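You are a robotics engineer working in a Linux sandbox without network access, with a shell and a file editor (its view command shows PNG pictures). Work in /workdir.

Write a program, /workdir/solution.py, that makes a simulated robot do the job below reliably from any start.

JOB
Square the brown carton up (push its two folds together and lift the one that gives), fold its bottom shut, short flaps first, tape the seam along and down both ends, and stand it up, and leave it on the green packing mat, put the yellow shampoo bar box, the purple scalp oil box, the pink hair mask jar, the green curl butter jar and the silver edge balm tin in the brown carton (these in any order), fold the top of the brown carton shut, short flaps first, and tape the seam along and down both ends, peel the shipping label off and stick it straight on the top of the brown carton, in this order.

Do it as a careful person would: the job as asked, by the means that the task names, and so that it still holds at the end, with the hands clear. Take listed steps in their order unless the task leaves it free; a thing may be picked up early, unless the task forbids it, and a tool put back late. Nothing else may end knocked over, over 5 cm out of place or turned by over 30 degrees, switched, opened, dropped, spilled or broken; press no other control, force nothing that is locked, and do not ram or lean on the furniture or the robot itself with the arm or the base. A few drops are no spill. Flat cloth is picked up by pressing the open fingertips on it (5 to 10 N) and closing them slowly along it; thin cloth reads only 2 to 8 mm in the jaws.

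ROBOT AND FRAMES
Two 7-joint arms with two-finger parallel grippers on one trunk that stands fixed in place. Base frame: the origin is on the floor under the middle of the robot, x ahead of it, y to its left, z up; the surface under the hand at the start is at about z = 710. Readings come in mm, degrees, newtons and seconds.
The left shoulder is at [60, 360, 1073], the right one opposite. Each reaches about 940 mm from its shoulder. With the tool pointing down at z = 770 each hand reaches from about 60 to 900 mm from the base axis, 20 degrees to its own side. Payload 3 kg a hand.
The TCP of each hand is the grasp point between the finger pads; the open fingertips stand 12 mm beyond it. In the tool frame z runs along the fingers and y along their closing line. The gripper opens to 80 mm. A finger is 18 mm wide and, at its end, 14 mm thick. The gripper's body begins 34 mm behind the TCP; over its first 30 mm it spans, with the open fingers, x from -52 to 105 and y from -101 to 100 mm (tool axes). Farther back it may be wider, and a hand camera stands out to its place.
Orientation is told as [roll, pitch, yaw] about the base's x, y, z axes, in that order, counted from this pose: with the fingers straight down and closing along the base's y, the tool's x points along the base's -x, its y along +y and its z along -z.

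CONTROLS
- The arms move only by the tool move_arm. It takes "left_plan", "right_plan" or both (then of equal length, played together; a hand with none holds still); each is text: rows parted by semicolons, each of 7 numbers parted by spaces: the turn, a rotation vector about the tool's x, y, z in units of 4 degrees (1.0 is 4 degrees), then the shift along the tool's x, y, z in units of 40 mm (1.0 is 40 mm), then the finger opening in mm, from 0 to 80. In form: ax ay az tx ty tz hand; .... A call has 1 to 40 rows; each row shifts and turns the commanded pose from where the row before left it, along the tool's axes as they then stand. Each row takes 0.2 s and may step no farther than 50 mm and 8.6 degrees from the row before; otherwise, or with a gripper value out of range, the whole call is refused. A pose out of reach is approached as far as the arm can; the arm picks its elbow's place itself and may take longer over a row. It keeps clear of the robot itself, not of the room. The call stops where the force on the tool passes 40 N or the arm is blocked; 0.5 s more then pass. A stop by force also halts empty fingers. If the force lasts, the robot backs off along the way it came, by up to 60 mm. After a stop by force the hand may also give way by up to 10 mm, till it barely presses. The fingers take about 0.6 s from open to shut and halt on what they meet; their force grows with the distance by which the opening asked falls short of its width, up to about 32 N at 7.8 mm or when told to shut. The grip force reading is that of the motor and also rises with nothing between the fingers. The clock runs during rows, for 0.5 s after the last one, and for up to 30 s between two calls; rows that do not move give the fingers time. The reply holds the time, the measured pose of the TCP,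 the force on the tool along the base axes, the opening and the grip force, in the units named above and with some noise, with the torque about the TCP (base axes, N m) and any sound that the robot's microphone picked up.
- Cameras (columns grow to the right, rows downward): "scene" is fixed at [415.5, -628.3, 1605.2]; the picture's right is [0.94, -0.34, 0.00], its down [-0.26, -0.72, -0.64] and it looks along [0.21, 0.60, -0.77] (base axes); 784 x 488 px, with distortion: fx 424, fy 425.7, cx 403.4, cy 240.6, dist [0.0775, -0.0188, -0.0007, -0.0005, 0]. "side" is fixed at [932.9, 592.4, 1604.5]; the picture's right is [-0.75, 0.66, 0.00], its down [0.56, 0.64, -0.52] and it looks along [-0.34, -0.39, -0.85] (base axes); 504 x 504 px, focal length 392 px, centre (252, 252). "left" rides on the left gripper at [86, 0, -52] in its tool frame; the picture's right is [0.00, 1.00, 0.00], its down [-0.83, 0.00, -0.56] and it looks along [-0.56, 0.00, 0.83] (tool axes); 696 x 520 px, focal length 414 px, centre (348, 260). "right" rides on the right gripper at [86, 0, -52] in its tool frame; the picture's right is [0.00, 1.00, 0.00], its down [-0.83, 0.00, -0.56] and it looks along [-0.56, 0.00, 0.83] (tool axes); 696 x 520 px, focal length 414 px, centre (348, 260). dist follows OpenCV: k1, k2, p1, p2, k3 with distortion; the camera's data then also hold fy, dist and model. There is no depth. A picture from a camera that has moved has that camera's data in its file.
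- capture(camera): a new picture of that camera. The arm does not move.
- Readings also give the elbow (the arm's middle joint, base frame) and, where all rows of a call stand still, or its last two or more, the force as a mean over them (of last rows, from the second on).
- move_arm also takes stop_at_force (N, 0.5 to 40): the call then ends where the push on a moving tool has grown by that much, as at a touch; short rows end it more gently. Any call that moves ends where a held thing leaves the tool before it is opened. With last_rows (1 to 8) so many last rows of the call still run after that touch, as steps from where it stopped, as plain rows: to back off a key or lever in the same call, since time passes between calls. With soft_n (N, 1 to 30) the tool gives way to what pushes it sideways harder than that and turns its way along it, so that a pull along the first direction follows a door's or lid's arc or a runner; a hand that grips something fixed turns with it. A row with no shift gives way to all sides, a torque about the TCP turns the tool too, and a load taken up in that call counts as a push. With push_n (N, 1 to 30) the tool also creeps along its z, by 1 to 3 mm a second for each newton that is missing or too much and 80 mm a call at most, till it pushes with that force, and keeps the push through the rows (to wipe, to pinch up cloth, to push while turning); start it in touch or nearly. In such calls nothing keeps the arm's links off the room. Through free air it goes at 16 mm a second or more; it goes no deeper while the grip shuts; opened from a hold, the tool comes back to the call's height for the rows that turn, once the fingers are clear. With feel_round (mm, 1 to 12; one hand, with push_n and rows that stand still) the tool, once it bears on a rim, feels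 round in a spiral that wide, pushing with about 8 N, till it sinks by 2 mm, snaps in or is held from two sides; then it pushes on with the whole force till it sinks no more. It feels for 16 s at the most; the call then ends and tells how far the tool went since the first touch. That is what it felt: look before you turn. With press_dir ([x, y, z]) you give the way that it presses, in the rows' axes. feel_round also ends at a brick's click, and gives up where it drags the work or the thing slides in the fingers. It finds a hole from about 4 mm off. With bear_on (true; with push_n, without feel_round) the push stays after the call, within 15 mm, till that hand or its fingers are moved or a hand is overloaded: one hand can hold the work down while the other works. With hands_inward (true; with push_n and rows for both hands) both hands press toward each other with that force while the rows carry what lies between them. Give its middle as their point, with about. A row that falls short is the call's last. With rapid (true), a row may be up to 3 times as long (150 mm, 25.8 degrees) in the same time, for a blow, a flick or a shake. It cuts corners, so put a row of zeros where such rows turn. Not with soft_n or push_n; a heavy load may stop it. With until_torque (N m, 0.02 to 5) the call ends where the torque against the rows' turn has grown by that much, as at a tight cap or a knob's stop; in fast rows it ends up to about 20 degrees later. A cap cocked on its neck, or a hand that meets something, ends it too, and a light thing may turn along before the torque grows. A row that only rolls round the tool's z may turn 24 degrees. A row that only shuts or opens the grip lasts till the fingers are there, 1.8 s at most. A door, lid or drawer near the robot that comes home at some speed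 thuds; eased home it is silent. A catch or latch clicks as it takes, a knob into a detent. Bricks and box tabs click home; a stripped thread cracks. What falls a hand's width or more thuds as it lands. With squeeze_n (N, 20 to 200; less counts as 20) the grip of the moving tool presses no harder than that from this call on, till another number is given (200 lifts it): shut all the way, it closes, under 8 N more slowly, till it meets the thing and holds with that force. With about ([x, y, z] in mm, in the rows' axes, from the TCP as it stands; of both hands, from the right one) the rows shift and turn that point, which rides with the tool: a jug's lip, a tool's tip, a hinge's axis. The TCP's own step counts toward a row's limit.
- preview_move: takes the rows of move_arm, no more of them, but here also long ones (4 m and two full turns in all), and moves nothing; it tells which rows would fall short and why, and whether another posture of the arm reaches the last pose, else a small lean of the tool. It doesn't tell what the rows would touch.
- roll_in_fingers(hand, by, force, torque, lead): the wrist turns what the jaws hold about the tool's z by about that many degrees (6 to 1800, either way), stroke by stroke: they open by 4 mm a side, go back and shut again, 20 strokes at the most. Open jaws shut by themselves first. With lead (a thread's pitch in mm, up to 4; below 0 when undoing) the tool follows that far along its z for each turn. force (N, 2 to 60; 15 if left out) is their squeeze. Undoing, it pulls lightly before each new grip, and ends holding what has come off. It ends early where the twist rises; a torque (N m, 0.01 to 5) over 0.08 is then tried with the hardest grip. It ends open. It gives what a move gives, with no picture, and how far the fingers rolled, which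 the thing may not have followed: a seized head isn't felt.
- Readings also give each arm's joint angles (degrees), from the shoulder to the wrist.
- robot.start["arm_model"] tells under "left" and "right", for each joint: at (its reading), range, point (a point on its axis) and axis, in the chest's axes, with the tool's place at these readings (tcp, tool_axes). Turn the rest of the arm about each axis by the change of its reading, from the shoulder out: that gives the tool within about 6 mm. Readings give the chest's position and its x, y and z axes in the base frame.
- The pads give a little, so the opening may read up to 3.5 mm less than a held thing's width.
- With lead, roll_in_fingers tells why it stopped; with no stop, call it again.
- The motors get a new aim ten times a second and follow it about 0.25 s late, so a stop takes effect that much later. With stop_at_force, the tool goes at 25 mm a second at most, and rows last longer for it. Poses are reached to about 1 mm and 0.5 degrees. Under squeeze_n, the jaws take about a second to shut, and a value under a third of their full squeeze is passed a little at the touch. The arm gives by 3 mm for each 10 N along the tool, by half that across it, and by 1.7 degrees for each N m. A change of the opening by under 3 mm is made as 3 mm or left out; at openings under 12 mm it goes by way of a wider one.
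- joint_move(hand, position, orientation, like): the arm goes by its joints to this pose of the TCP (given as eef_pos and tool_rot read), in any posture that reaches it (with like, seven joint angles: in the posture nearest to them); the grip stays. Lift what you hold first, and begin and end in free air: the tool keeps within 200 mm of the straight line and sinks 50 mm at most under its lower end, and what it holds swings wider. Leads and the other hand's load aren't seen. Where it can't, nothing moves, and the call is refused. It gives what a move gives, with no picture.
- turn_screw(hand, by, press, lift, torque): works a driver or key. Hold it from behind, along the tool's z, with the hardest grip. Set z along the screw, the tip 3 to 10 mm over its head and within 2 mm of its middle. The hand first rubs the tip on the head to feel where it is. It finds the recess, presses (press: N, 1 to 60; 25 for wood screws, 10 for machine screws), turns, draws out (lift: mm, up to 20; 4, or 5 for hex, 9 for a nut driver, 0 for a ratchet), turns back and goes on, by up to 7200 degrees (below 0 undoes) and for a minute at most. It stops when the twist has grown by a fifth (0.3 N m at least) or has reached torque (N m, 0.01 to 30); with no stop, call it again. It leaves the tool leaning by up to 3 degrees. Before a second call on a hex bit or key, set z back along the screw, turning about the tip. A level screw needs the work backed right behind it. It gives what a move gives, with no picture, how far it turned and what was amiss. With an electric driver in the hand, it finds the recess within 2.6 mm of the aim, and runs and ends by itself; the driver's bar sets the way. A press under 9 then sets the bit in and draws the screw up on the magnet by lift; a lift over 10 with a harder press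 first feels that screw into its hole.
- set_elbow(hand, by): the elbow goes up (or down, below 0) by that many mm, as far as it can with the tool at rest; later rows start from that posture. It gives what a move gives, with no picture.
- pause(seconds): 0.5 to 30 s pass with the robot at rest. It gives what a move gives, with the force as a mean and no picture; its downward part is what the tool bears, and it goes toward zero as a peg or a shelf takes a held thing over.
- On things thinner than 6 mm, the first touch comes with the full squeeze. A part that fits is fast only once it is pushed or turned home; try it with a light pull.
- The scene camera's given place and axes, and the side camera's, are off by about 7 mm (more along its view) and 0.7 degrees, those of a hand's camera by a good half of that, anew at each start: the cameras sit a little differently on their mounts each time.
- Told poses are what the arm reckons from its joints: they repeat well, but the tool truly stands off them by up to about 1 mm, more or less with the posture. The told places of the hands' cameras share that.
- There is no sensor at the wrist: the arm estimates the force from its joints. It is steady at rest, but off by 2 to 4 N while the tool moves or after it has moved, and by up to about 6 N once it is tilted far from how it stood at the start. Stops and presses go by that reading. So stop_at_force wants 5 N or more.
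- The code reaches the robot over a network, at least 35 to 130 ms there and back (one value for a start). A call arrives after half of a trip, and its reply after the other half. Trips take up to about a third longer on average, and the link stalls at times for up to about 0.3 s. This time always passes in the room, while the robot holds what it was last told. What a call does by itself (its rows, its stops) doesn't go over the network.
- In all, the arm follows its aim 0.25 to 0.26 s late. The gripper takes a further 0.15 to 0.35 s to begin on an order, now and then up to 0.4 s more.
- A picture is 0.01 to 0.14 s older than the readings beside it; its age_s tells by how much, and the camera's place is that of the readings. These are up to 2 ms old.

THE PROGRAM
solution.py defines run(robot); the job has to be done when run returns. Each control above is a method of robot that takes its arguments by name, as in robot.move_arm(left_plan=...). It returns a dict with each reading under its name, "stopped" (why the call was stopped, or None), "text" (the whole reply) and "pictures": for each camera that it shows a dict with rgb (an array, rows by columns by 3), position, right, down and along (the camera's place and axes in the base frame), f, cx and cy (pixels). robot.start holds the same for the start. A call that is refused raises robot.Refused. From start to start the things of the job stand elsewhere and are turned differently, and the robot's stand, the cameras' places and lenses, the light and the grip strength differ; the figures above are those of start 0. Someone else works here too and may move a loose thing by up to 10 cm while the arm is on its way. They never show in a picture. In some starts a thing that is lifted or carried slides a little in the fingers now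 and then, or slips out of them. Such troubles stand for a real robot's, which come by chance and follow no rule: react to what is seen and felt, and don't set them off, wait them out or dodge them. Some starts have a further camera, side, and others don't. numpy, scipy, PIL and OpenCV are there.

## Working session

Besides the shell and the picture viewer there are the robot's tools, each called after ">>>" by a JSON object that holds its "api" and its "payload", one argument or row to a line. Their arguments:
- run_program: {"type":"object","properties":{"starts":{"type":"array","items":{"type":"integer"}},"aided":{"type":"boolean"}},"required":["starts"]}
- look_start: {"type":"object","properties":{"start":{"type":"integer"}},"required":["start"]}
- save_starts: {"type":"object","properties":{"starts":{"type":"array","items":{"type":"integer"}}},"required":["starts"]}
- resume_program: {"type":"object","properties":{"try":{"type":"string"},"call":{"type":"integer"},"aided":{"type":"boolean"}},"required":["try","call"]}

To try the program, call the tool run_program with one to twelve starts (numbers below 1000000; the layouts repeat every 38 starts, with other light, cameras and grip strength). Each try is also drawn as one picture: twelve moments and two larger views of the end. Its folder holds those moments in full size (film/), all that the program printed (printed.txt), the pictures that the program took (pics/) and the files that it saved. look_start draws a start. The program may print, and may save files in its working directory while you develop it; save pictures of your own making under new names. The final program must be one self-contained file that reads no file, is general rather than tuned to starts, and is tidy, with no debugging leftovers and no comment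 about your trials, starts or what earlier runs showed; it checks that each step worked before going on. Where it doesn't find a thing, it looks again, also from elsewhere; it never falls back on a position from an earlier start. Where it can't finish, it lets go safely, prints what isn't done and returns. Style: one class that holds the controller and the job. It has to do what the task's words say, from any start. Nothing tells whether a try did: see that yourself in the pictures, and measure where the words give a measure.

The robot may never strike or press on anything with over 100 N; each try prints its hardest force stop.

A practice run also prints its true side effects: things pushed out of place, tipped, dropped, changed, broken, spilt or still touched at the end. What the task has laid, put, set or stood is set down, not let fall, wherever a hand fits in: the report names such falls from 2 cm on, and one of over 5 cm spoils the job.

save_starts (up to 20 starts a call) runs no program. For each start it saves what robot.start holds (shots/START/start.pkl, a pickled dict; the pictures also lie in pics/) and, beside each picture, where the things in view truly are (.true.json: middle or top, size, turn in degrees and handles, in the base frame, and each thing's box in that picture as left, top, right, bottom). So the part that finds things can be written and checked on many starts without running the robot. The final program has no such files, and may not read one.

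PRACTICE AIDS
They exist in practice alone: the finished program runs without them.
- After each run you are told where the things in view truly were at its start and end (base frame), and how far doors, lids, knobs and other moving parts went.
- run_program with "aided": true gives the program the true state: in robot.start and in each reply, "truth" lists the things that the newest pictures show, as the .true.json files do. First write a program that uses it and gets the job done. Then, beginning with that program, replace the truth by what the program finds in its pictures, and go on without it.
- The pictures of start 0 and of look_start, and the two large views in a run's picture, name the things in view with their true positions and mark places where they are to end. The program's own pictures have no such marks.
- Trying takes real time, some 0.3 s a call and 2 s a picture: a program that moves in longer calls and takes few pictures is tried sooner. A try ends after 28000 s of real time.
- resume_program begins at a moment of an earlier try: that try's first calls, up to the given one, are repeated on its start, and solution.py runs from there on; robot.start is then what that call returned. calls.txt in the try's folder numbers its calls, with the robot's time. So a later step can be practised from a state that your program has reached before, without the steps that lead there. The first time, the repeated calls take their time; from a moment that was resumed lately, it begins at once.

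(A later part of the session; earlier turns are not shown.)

```bash
cd /workdir && wc -l src/*.py && cat dev/mk.sh && cat src/a_geo.py
```

```text
  184 src/a_geo.py
  672 src/c_job.py
   92 src/z_dev.py
  948 total
#!/bin/bash
# dev/mk.sh experiment.py : solution.py = program + dev + experiment
cd /workdir; cat src/a_geo.py $( [ -f src/b_vision.py ] && echo src/b_vision.py ) src/c_job.py src/z_dev.py $1 > solution.py && python -c "import solution"
"""Erect, fill, tape and label a carton with two arms. Lengths are in mm, angles in degrees, forces in N."""
import itertools
import re

import cv2
import numpy as np
from scipy import ndimage
from scipy.optimize import least_squares
from scipy.spatial.transform import Rotation

HANDS = ('left', 'right')
SIDES = (1, -1)
DOWN = np.diag([-1.0, 1.0, -1.0, 1.0])
SHOULDER = np.array([60.0, 360.0, 1073.0])
EASY_JOINTS = [0, 10, 0, 120, 0, 60, 0]

TABLE, MAT = 710.0, 712.0
MAT_HALF = np.array([145.0, 200.0])

# The carton between its creases: half length, half width, wall height, flap length and board thickness.
LONG, WIDE, WALL, FLAP, BOARD = 105.0, 75.0, 101.0, 75.0, 3.5
FLAT_HALF = np.array([WALL / 2 + FLAP, LONG + WIDE])
# Height of the upper long creases over the mat, by which end is up.
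CREASE = {'bottom': 176.7, 'top': 102.7}

# Length, width (across the jaws) and height.
GOODS = {'silver tin': (50, 50, 28), 'yellow box': (68, 50, 30), 'pink jar': (52, 52, 42),
         'purple box': (90, 34, 34), 'green jar': (52, 52, 42)}
# Place along the carton, sideways tilt of the hand, and lowest height of the TCP.
SLOTS = {'silver tin': (-58, -15, 762), 'yellow box': (58, 15, 762), 'pink jar': (-3, -3, 762),
         'purple box': (-3, -3, 789), 'green jar': (56, 8, 785)}
LEAN = 13.0

inv = np.linalg.inv
norm = np.linalg.norm


def shift(x, y, z):
    T = np.eye(4)
    T[:3, 3] = x, y, z
    return T


def turn(axis, degrees):
    T = np.eye(4)
    T[:3, :3] = Rotation.from_euler(axis, degrees, degrees=True).as_matrix()
    return T


def rx(a):
    return turn('x', a)


def ry(a):
    return turn('y', a)


def rz(a):
    return turn('z', a)


def sind(a):
    return np.sin(np.radians(a))


def cosd(a):
    return np.cos(np.radians(a))


def wrap(a, period=360):
    return (a + period / 2) % period - period / 2


def yaw_of(T):
    return np.degrees(np.arctan2(T[1, 0], T[0, 0]))


def on_mat(x, y, yaw=0.0):
    return shift(x, y, MAT) @ rz(yaw)


def apply(T, points):
    return np.asarray(points, float) @ T[:3, :3].T + T[:3, 3]


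def angle_between(A, B):
    return np.degrees(Rotation.from_matrix(A[:3, :3].T @ B[:3, :3]).magnitude())


def blend(A, B, t):
    T = shift(*(A[:3, 3] * (1 - t) + B[:3, 3] * t))
    T[:3, :3] = A[:3, :3] @ Rotation.from_rotvec(t * Rotation.from_matrix(A[:3, :3].T @ B[:3, :3]).as_rotvec()).as_matrix()
    return T


def raised(T, dz):
    return shift(0, 0, dz) @ T


def edgewise(side, tilt=0.0):
    """Fingers side by side along x, camera outward, the hand leaning toward its own side."""
    return rx(-side * tilt) @ rz(-side * 90) @ DOWN


def touch(point, normal, R):
    """The pose with orientation R whose leading fingertip edge lies on a surface at this point."""
    corner = min((R[:3, :3] @ [x, 0, 12] for x in (-9, 9)), key=lambda c: c @ normal)
    return shift(*(np.asarray(point, float) - corner)) @ R


def outer_face(frame, side, half, angle, radius, tilt, gap=0.0, along=0.0):
    """Fingertips on the outside of a flap that hinges at y = side * half and is folded in by this angle."""
    normal = np.array([0, cosd(angle), sind(angle)])
    point = np.array([along, half - radius * sind(angle), radius * cosd(angle)]) + (BOARD + gap) * normal
    return frame @ rz(90 - 90 * side) @ touch(point, normal, edgewise(1, tilt))


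def inner_face(frame, side, angle, gap=0.0, radius=55.0):
    """Fingertips on the inside of a short flap that is bent outward by this angle."""
    normal = np.array([0, -cosd(angle), sind(angle)])
    point = np.array([0, LONG + radius * sind(angle), radius * cosd(angle)]) + gap * normal
    return frame @ rz(90 - 90 * side) @ touch(point, normal, edgewise(1, max(angle - 90, 0) / 3))


def short_push(frame, side, angle, gap=0.0, radius=42.0):
    """One finger on a short flap, the other outside the wall, so that the flap can go deep into the carton."""
    y = LONG - radius * sind(angle) + (BOARD + gap) * cosd(angle)
    z = radius * cosd(angle) + (BOARD + gap) * sind(angle)
    return frame @ shift(22, side * y, z) @ rx(-side * 5) @ shift(0, side * (54 if angle < 85 else 42), 12) @ DOWN


def long_pinch(frame, side, height=62.0, spread=0.0):
    """The jaws over a long flap that is bent outward by spread."""
    return frame @ rz(90 - 90 * side) @ shift(-55, WIDE + BOARD / 2, 0) @ rx(-spread) @ shift(0, 0, height) @ DOWN


def grasp(place, yaw, lean, tilt):
    return shift(*place[:3, 3]) @ rz(yaw) @ ry(lean) @ rx(tilt) @ DOWN


def wrist_allows(place, yaw):
    """Whether the left hand can turn to this yaw there."""
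    return -195 < yaw - np.degrees(np.arctan2(place[1, 3] - SHOULDER[1], place[0, 3] - SHOULDER[0])) < 105


def arm_spheres(T):
    """Rough balls (x, y, z, radius) around the open left hand, its wrist and its forearm; None when out of reach."""
    hand = [(0, s * y, z, r) for s in SIDES for y, z, r in ((47, 4, 9), (48, -9, 10), (52, -22, 12))]
    hand += [(0, y, z, 22) for y in np.linspace(-81, 81, 7) for z in (-54, -92)]
    hand += [(-38, 0, -63, 18), (93, 0, -66, 21), (55, 0, -85, 14), (0, 0, -135, 46), (0, 0, -175, 48), (0, 0, -215, 52)]
    hand = np.array(hand, float)
    axis = T[:3, 2]
    wrist = T[:3, 3] - 207 * axis
    out = wrist - SHOULDER
    out -= axis * (out @ axis)
    joint = wrist - 88 * out / norm(out)
    line = joint - SHOULDER
    reach = norm(line)
    if not 260 < reach < 716:
        return None
    line /= reach
    up = np.array([0, 0, 1.0]) - line * line[2]
    ahead = (reach ** 2 + 327 ** 2 - 393 ** 2) / (2 * reach)
    elbow = SHOULDER + ahead * line + np.sqrt(327 ** 2 - ahead ** 2) * up / norm(up)
    if (joint - elbow) @ axis < -0.35 * 393:
        return None
    arm = [np.r_[joint + t * (elbow - joint), 64] for t in (0, 0.2, 0.4, 0.6)] + [np.r_[(joint + wrist) / 2, 56]]
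    return np.vstack([np.c_[apply(T, hand[:, :3]), hand[:, 3]], arm])


def clearance(spheres, frame, half):
    """Least distance from the balls to the box with this middle and these half sizes."""
    d = np.abs(apply(inv(frame), spheres[:, :3])) - half
    return (norm(np.maximum(d, 0), axis=1) + np.minimum(d.max(1), 0) - spheres[:, 3]).min()


# The tape gun in its own frame (lying, x from the handle to the roller), and that frame when it stands on its roller.
# The hand leans back until the handle lies against its camera, so that the gun cannot droop in the jaws.
GUN_HANDLE = shift(-39, -17, 0)
GUN_GRIP = GUN_HANDLE @ DOWN @ ry(-17.5)
GUN_ROLLER = np.array([142.0, -52.0, 0.0])
GUN_UPRIGHT = np.array([[0, -1, 0, 0], [0, 0, 1, 0], [-1, 0, 0, 0], [0, 0, 0, 1.0]])

FEEDER_MIDDLE = np.array([26.0, 0.0])
```

```bash
cd /workdir && sed -n 1,420p src/c_job.py
```

```text
class Packer:
    """The arm controller and the packing job. A step that fails raises RuntimeError."""

    def __init__(self, robot):
        self.robot = robot
        self.now = robot.start
        self.aim = {h: self.tool(h) for h in HANDS}
        self.jaws = {h: 80.0 for h in HANDS}
        self.sounds = []
        self.mat = None
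        self.carton = None
        self.goods = {}
        self.vacated = []
        self.gun = None
        self.label = None

    # ------------------------------------------------------------------ controller

    def tool(self, hand):
        roll, pitch, yaw = self.now[hand + '_tool_rot']
        return shift(*self.now[hand + '_eef_pos']) @ rz(yaw) @ ry(pitch) @ rx(roll) @ DOWN

    def force(self, hand):
        return np.array(self.now[hand + '_force'])

    def moment(self, hand):
        return np.array(self.now[hand + '_moment'])

    def opening(self, hand):
        return self.now[hand + '_opening']

    def note(self, reply):
        self.now = {**self.now, **reply}
        for line in reply['text'].splitlines():
            if line.startswith('heard:'):
                self.sounds += line[6:].replace(',', ' ').split()

    def move(self, left=None, right=None, jaws=None, step=45.0, swing=8.0, rest=0, jolts=2, **options):
        """Take the hands in step through these poses. False if the motion was stopped or fell short."""
        paths = {h: [p] if isinstance(p, np.ndarray) else list(p) for h, p in zip(HANDS, (left, right)) if p is not None}
        self.jaws.update(jaws or {})
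        for h in jaws or {}:
            paths.setdefault(h, [self.aim[h]])
        poses = {h: [self.aim[h]] for h in paths}
        for k in range(max(map(len, paths.values()))):
            legs = {h: (poses[h][-1], p[min(k, len(p) - 1)]) for h, p in paths.items()}
            rows = max(max(norm(a[:3, 3] - b[:3, 3]) / step, angle_between(a, b) / swing, 0.5) for a, b in legs.values())
            rows = int(np.ceil(rows))
            for h, (a, b) in legs.items():
                poses[h] += [blend(a, b, (i + 1) / rows) for i in range(rows)]
        for p in poses.values():
            p += [p[-1]] * rest
            count = len(p) - 1
        for first in range(0, count, 40):
            last = min(first + 40, count)
            plans = {h + '_plan': '; '.join(self.row(p[i], p[i + 1], self.jaws[h]) for i in range(first, last))
                     for h, p in poses.items()}
            self.note(self.robot.move_arm(**plans, **options))
            arrived = True
            for h, p in poses.items():
                gap = norm(self.tool(h)[:3, 3] - p[last][:3, 3])
                lost = self.now['stopped'] or 'short' in self.now['text'] or gap > 12 + 0.6 * norm(self.force(h))
                self.aim[h] = self.tool(h) if lost else p[last]
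                arrived = arrived and not lost
            jolt = re.search(r'row (\d+).*passed its limit', self.now['stopped'] or '')
            if jolt and jolts and step <= 12:
                # Meeting something hard stops even a slow move that is meant to touch it: go on at half the speed.
                remainder = {h: p[first + max(int(jolt.group(1)) - 1, 1):] for h, p in poses.items()}
                return self.move(**remainder, step=step / 2, swing=swing / 2, jolts=jolts - 1, **options)
            if not arrived:
                return False
        return True

    @staticmethod
    def row(a, b, opening):
        d = inv(a) @ b
        values = np.r_[np.degrees(Rotation.from_matrix(d[:3, :3]).as_rotvec()) / 4, d[:3, 3] / 40, opening]
        return ' '.join('%.6f' % v for v in values)

    def go(self, left=None, right=None, **options):
        if not self.move(left, right, **options):
            raise RuntimeError('a hand did not get where it was sent (%s)' % (self.now['stopped'] or 'out of reach'))

    def pair(self, pose, values=None, opening=None, **options):
        """Both hands to pose(side), or through pose(side, value) for each value."""
        paths = [pose(s) if values is None else [pose(s, v) for v in values] for s in SIDES]
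        self.go(*paths, jaws=None if opening is None else dict.fromkeys(HANDS, opening), **options)

    def wait(self, seconds):
        self.note(self.robot.pause(seconds=seconds))

    def bear_down(self, hand, pose, z, push, step=10):
        """Go to pose(z), then on up or down until the hand presses about this hard. Returns that z."""
        free = self.force(hand)[2]
        self.go(**{hand: pose(z)}, step=step, rest=2)
        for _ in range(3):
            missing = push - (self.force(hand)[2] - free)
            if abs(missing) < 0.25 * push:
                return z
            z -= np.clip(0.3 * missing, -4, 4)
            self.go(**{hand: pose(z)}, step=4, rest=2)
        if self.force(hand)[2] - free < 0.4 * push:
            raise RuntimeError('the %s hand found nothing to press on' % hand)
        return z

    def lift(self, height, hands=HANDS):
        """Straight up, until the TCPs are at least this high."""
        low = {h: raised(self.aim[h], height - self.aim[h][2, 3]) for h in hands if self.aim[h][2, 3] < height - 2}
        if low:
            self.move(**low)

    def travel(self, left=None, right=None, **options):
        """Through free air to these poses. An arm that falls short, or whose elbow has drifted, goes on by its joints."""
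        self.move(left, right, **options)
        for hand, T in zip(HANDS, (left, right)):
            joints = self.now[hand + '_joint angles']
            if T is None or (np.allclose(self.aim[hand], T) and max(abs(joints[0]), abs(joints[2])) < 50):
                continue
            angles = Rotation.from_matrix((T @ DOWN)[:3, :3]).as_euler('xyz', degrees=True)
            try:
                self.note(self.robot.joint_move(hand=hand, position=T[:3, 3].tolist(), orientation=angles.tolist(), like=EASY_JOINTS))
                self.aim[hand] = self.tool(hand)
            except self.robot.Refused:
                pass

    @staticmethod
    def parking(side):
        return shift(480, side * 400, 1030) @ edgewise(side)

    def viewpoint(self, side):
        """Beside the carton, with the camera on the line where it meets the mat."""
        x, y = self.carton[:2, 3]
        return shift(min(x - 30, 640), y + side * 235, 1030) @ edgewise(side, 14)

    def step_back(self):
        self.lift(990)
        self.travel(*map(self.viewpoint, SIDES), jaws=dict.fromkeys(HANDS, 80))

    def spot(self, kind):
        """Where the carton is worked on: on the mat, as near as both arms need it."""
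        x, y = self.mat
        if kind == 'flat':
            return on_mat(min(x - 5, max(x - 45, 640), 690), y)
        if kind == 'tube':
            return on_mat(min(x - 10, max(x - 60, 630), 680), np.clip(60, y - 60, y + 60), 90)
        if kind == 'across':
            return on_mat(min(x - 10, max(x - 60, 650), 695), y - 60, 90)
        x, y = min(x - 10, max(x - 33, 640), 672), max(y - 80, min(y, -100))
        return on_mat(x, y, -np.clip(0.18 * (x - 640) + 0.035 * y, 0, 8.5))

    # ------------------------------------------------------------------ erecting

    def plan_drag(self, end):
        """Where the two hands press on the flat carton: over the mat if they can, and within easy reach."""
        carry = end @ inv(self.carton)
        stroke = yaw_of(carry)
        tips = np.array([(x, y, 0) for x in (-28, 28) for y in (-100, 100)])
        best, most = None, -np.inf
        for x, y, skew in itertools.product(range(-60, 61, 15), range(-120, 121, 15), (0, -15, 15, -30, 30)):
            start = on_mat(*apply(self.carton, [x, y, 0])[:2], skew - stroke / 2)
            if np.any(np.abs(apply(inv(self.carton) @ start, tips)[:, :2]) > FLAT_HALF - 6):
                continue
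            on = (MAT_HALF - np.abs(apply(start, tips)[:, :2] - self.mat)).min()
            reach = [norm(apply(T, [0, side * 92, 0])[:2] - SHOULDER[:2] * [1, side]) for T in (start, carry @ start) for side in SIDES]
            score = min(on, 5) - 0.05 * np.hypot(x, y) - 0.15 * abs(skew) - max(max(reach) - 745, 0) - max(400 - min(reach), 0)
            if score > most:
                best, most = start, score
        return best, carry @ best

    def align_flat(self):
        """Drag the flat carton, pressed by both hands, until its folds lie left and right and its bottom faces us."""
        def press(side, frame, height):
            return frame @ shift(0, side * 92, height + 12) @ edgewise(side, 4)

        goal = self.spot('flat')
        for _ in range(8):
            self.see_carton('flat')
            error, away = wrap(-yaw_of(self.carton)), norm(self.carton[:2, 3] - goal[:2, 3])
            if abs(error) < 6 and away < 18:
                return
            target = goal @ rz(error / np.ceil(max(abs(error), 1) / 62) - error)
            start, end = self.plan_drag(target)
            self.pair(lambda s: press(s, start, 60), opening=30)
            self.pair(lambda s: press(s, start, 16), step=20)
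            self.pair(lambda s: press(s, start, 7), step=4, rest=2)
            heights = {s: 7 + np.clip((self.force(h)[2] - 14) * 0.3, -4, 4) for s, h in zip(SIDES, HANDS)}
            self.pair(lambda s, t: press(s, blend(start, end, t), heights[s]), np.linspace(0, 1, 7), step=12, swing=4)
            self.pair(lambda s: press(s, end, 60), step=25)
            self.carton = target
        raise RuntimeError('the flat carton would not come into line')

    def square_up(self):
        """Push the folds together, lift the right one, and lean the tube past square so that it springs back to square."""
        base = self.carton @ shift(0, WIDE, 0)

        def tip(side, y, z, tilt=0.0, up=0.0):
            return base @ shift(0, y, z) @ rx(-side * tilt) @ shift(0, side * 9, 12 - up) @ edgewise(side)

        def folds(side, push, rise=0.0):
            # Both hands lean left, so that they bear on the long walls and the short walls are free to swing out.
            return tip(1, LONG - push, 1.5, 8) if side > 0 else tip(-1, -LONG - 2 * WIDE + push + rise / 28, 1 + rise, -8)

        def creases(side, row):
            angle, rock, push, tilts = row[0], row[1], row[2], row[3:]
            gap = BOARD * sind(min(angle, 90)) - push
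            foot = -LONG - (108 if push < 0 else np.interp(angle, [32, 130], [0, 108]))
            if side > 0:
                return tip(1, foot + 2 * LONG * cosd(rock) + gap, BOARD + 2 * LONG * sind(rock), tilts[0], 3 + min(rock, 4))
            return tip(-1, foot - 2 * WIDE * cosd(angle - rock) - gap, BOARD + 2 * WIDE * sind(angle - rock), tilts[1], 3)

        self.pair(lambda s: raised(folds(s, -9), 35), opening=40)
        self.pair(lambda s: folds(s, -8), step=10)
        self.pair(lambda s: folds(s, 4), step=2)
        self.pair(lambda s, v: folds(s, *v), [(7, 28), (14, 28)], step=4, rest=1)
        self.pair(creases, [(15, 0, 7, 4, -5), (22, 0, 3, 0, 0), (32, 0, 1, 0, 0)], step=6, rest=1)
        if norm(self.tool('left')[:3, 3] - self.tool('right')[:3, 3]) > 373:
            self.pair(lambda s, v: folds(s, *v), [(4, 28), (4, 0), (-9, 0)], step=6)
            raise RuntimeError('the folds did not give')
        self.pair(creases, [(45, 6, 1, 5, 0), (60, 15, 1, 10, 0), (75, 25, 0, 15, 0), (90, 35, 0, 20, 0), (100, 40, 0, 24, 0),
                            (110, 45, 0, 28, 0), (120, 50, 0, 32, 0), (130, 55, 0, 36, 10), (134, 57, 0, 38, 14)], step=8)
        self.wait(4)
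        self.pair(creases, [(125, 50, -1, 36, 5), (115, 42, -1, 34, 0), (108, 34, -1, 34, 0), (102, 26, -1, 34, 0),
                            (97, 18, -2, 34, 0), (93, 11, -3, 34, 0), (90, 6, -4, 34, 0)], step=9)
        self.go(shift(0, 8, 4) @ self.aim['left'], shift(0, -15, 8) @ self.aim['right'], step=5)
        self.go(shift(0, 20, 80) @ self.aim['left'], shift(0, -50, 40) @ self.aim['right'])
        self.carton = base @ shift(0, -123, 0)

    def pinch_flap(self, hand):
        self.go(jaws={hand: 0}, rest=2)
        if not 1.5 < self.opening(hand) < 8:
            raise RuntimeError('the %s hand missed the flap' % hand)

    def set_down(self, hand, depth):
        """Lower what the hand holds until the mat bears it."""
        self.move(**{hand: raised(self.aim[hand], -depth)}, step=4, stop_at_force=5)

    def stand_bottom_up(self):
        """Take the lying tube by its upper bottom flap and stand it on its top flaps."""
        middle = self.carton @ shift(0, 0, WIDE + BOARD)
        grip = shift(-108, -4, WIDE + BOARD / 2) @ rz(20) @ ry(-90) @ rz(-90) @ DOWN
        goal = self.spot('tube')
        self.go(middle @ shift(-50, 0, 80) @ grip, self.parking(-1), jaws={'left': 50})
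        self.go([middle @ shift(-50, 0, 0) @ grip, middle @ grip], step=20)
        self.pinch_flap('left')
        path = []
        for angle, height in ((0, 90), (15, 125), (30, 150), (45, 158), (60, 160), (75, 152), (90, 137)):
            frame = blend(middle, goal @ rz(-90), angle / 90)
            frame[2, 3] = MAT + height
            path.append(frame @ ry(angle) @ grip)
        self.go(path, step=20, swing=5)
        self.set_down('left', 18)
        self.go(jaws={'left': 40}, rest=1)
        self.go([raised(self.aim['left'], 40), shift(-50, 20, 60) @ self.aim['left']])
        self.carton = goal

    def fold_shorts(self, end):
        """Crease both short flaps as far in as they go, so that they stay down."""
        frame = self.carton @ rz(-90) @ shift(0, 0, CREASE[end] - 4)
        deepest = {1: 158, -1: 158} if end == 'bottom' else {1: 108, -1: 135}
        angles = [0, 15, 30, 50, 70, 84, 90] + list(np.linspace(100, deepest[-1], 7))
        self.pair(lambda s: raised(short_push(frame, s, -12, 14), 90), opening=80)
        self.pair(lambda s: short_push(frame, s, -12, 14), step=25)
        self.pair(lambda s, a: short_push(frame, s, min(a, deepest[s])), angles, step=12)
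        self.wait(4 if end == 'bottom' else 15)
        self.pair(lambda s, a: short_push(frame, s, min(a, deepest[s])), angles[-2:1:-1], step=15)
        self.pair(lambda s: raised(short_push(frame, s, 30), 80))

    def pinch_longs(self, end, spread=0.0):
        frame = self.carton @ shift(0, 0, CREASE[end])
        hands = (-1, 1) if abs(yaw_of(self.carton)) > 45 else SIDES
        self.go(*[long_pinch(frame, s, 130, spread) for s in hands], jaws=dict.fromkeys(HANDS, 50))
        self.go(*[long_pinch(frame, s, 62, spread) for s in hands], step=25)
        self.go(jaws=dict.fromkeys(HANDS, 0), rest=1)
        if not all(1.5 < self.opening(h) < 8 for h in HANDS):
            raise RuntimeError('the hands missed the long flaps')
        return hands

    def swivel(self, end, hands, goal, spread=(0.0, 0.0)):
        """Slide the carton, held by both long flaps, to this place on the mat."""
        steps = np.linspace(0, 1, 13)[1:]
        frames = [blend(self.carton, goal, t) @ shift(0, 0, CREASE[end]) for t in steps]
        self.go(*[[long_pinch(f, s, 62, np.interp(t, [0, 1], spread)) for f, t in zip(frames, steps)] for s in hands])
        self.carton = goal

    def let_go_of_longs(self):
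        self.go(jaws=dict.fromkeys(HANDS, 44))
        self.go(*[self.aim[h] @ shift(0, 0, -70) for h in HANDS])

    def turn_lengthwise(self, end):
        spread = 8.0 if end == 'top' else 0.0
        hands = self.pinch_longs(end, spread)
        self.swivel(end, hands, self.spot('along') @ rz(179.9), (spread, 0.0))
        self.let_go_of_longs()
        self.carton = self.spot('along')

    def fold_longs(self, end):
        """Crease the long flaps down onto the short ones. They spring back to a roof."""
        frame = self.carton @ shift(0, 0, CREASE[end])
        angles = [-10, 0, 10, 20, 30, 45, 60, 75, 85, 92, 98]

        def push(side, angle, gap=0.0):
            if end == 'bottom':
                return outer_face(frame, side, WIDE, angle, 52 - angle / 12, 25, gap)
            return outer_face(frame, side, WIDE, angle, 62 - angle / 8, 25, gap, -35)

        def hold(z):
            return frame @ shift(-7, 33, z) @ rx(-12) @ shift(0, 0, 12) @ edgewise(1)

        if end == 'bottom':
            self.pair(lambda s: raised(push(s, -10, 12), 70), opening=80)
            self.pair(lambda s: push(s, -10, 12))
            self.pair(push, angles[:5], step=12)
            if max(norm(self.force(h)) for h in HANDS) > 22:
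                raise RuntimeError('the long flaps jam on the short ones')
            self.pair(push, angles[5:], step=12)
        else:
            # Over the goods the short flaps do not stay flat, so one hand holds them until a long flap covers them.
            self.go(hold(110), raised(push(-1, -15, 15), 70), jaws=dict.fromkeys(HANDS, 80))
            self.go(hold(50), push(-1, -15, 15))
            self.go(hold(-11), step=12)
            self.go(right=[push(-1, a) for a in angles], step=12)
            self.go([hold(30), hold(110), raised(push(1, -15, 15), 70), push(1, -15, 15)])
            self.go([push(1, a) for a in angles], step=12)
        self.wait(4)
        self.go(*[[push(s, a) for a in (90, 75, 60, 45)] + [raised(push(s, 40), 60)] for s in SIDES], step=15)

    # ------------------------------------------------------------------ taping

    def gun_grip(self, share=1.0):
        """The grasp on the handle, tilted left as far as the hand needs to stay over the label feeder, or a share of that."""
        def tilted(tilt):
            return self.gun @ GUN_HANDLE @ rx(-tilt) @ inv(GUN_HANDLE) @ GUN_GRIP @ ry(1)

        for tilt in range(0, 21, 2):
            body = apply(inv(self.label) @ tilted(tilt), [(x, y, -34) for x in (-20, 20) for y in range(-101, 0, 10)])
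            if not np.any((np.abs(body[:, :2] - FEEDER_MIDDLE) < 68).all(1) & (body[:, 2] < 2)):
                break
        return tilted(tilt * share)

    def take_gun(self):
        self.see_gun()
        grip = self.gun_grip()
        self.go(right=grip @ shift(0, 0, -70), jaws={'right': 50})
        self.go(right=grip, step=20)
        self.go(jaws={'right': 0}, rest=4)
        self.go(right=raised(grip, 40), step=15)
        if not 19 < self.opening('right') < 25:
            raise RuntimeError('the hand missed the tape gun')

    def put_gun_back(self):
        grip = self.gun_grip(0.7)
        self.go(right=[shift(-30, 0, 160) @ grip, raised(grip, 30)], step=25)
        self.move(right=raised(grip, -4), step=5, stop_at_force=5)
        self.go(jaws={'right': 50}, rest=1)
        self.go(right=raised(grip, 120))

    def tape_seam(self, end):
        """Run the gun up the far wall, along the seam and down the near wall, then tip it to cut the tape."""
        seam = self.carton @ shift(0, 0, CREASE[end]) @ rz(180)
        roller = GUN_ROLLER.copy()
        tail = -45

        def gun(u, z, lean=0.0):
            return seam @ shift(u, 0, z) @ GUN_UPRIGHT @ rz(lean) @ shift(*-roller) @ GUN_GRIP

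        def roll(*way, step=8, rest=0):
            self.go(right=[gun(*w) for w in way], step=step, swing=3, rest=rest)
            if not 19 < self.opening('right') < 26:
                raise RuntimeError('the tape gun has shifted in the hand')

        def bear_on_wall(u, z, lean):
            """Bring the roller in from u until the tape is heard to take hold, and a little more."""
            inward = -np.sign(u)
            roll((u, z, lean))
            rips = self.sounds.count('rip')
            for depth in range(9, 28, 3):
                roll((u + inward * depth, z, lean), step=4, rest=1)
                if self.sounds.count('rip') > rips:
                    return u + inward * (depth + 2)
            raise RuntimeError('the tape does not take hold on the wall')

        def press_near(z):
            return seam @ shift(89, 0, z) @ ry(25) @ shift(-9, 0, 12) @ rz(180) @ DOWN

        def press_far(z, aside=0.0):
            return seam @ rz(180) @ shift(35, 20 + aside, z) @ rx(-25) @ shift(0, -9, 12) @ edgewise(1)

        self.take_gun()
        self.go(press_near(80), raised(self.gun @ GUN_GRIP, 190), jaws={'left': 36}, step=30)
        self.bear_down('left', press_near, -3, 19, step=12)
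        self.go(right=[shift(0, -220, 0) @ gun(-135, 0), gun(-135, tail + 5)], step=25)
        self.sounds.clear()
        u = bear_on_wall(-126, tail, 0)
        roll((u, tail), (u, 17), (-96, 18), rest=2)
        free = self.force('right')[2]
        for _ in range(3):
            roll((-94, 10), step=4, rest=2)
            missing = 9 - (self.force('right')[2] - free)
            roller[0] -= np.clip(missing / 2.2, -5, 5)
            if abs(missing) < 3:
                break
        roll((-60, 9.5), (0, 9.5))
        self.go([press_near(40), shift(0, 200, 60) @ press_near(40), press_far(70, 170)], step=25, jaws={'left': 36})
        roll((30, 9.5, 10), (60, 9.5, 22), (90, 9.5, 35))
        self.go(press_far(40), jaws={'left': 80}, step=30)
        self.bear_down('left', press_far, -3, 17)
        roll((104, 9.5, 44), (115, 8, 50), (124, 2, 56))
        u = bear_on_wall(127, -12, 60)
        roll((u, -12, 60), (u, tail, 60))
        for lean in (48, 45, 42, 39, 36):
            if 'snap' in self.sounds:
                break
            roll((u, tail, lean))
        roll((135, tail + 2, lean), (145, tail + 20, lean))
        self.go([press_far(60), press_far(120, 200)], [gun(145, 25, lean), shift(30, -190, 0) @ gun(130, 30, 20)], step=25)
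        self.put_gun_back()
        if 'snap' not in self.sounds or self.sounds.count('rip') < 9:
            raise RuntimeError('the tape did not run all the way')
```

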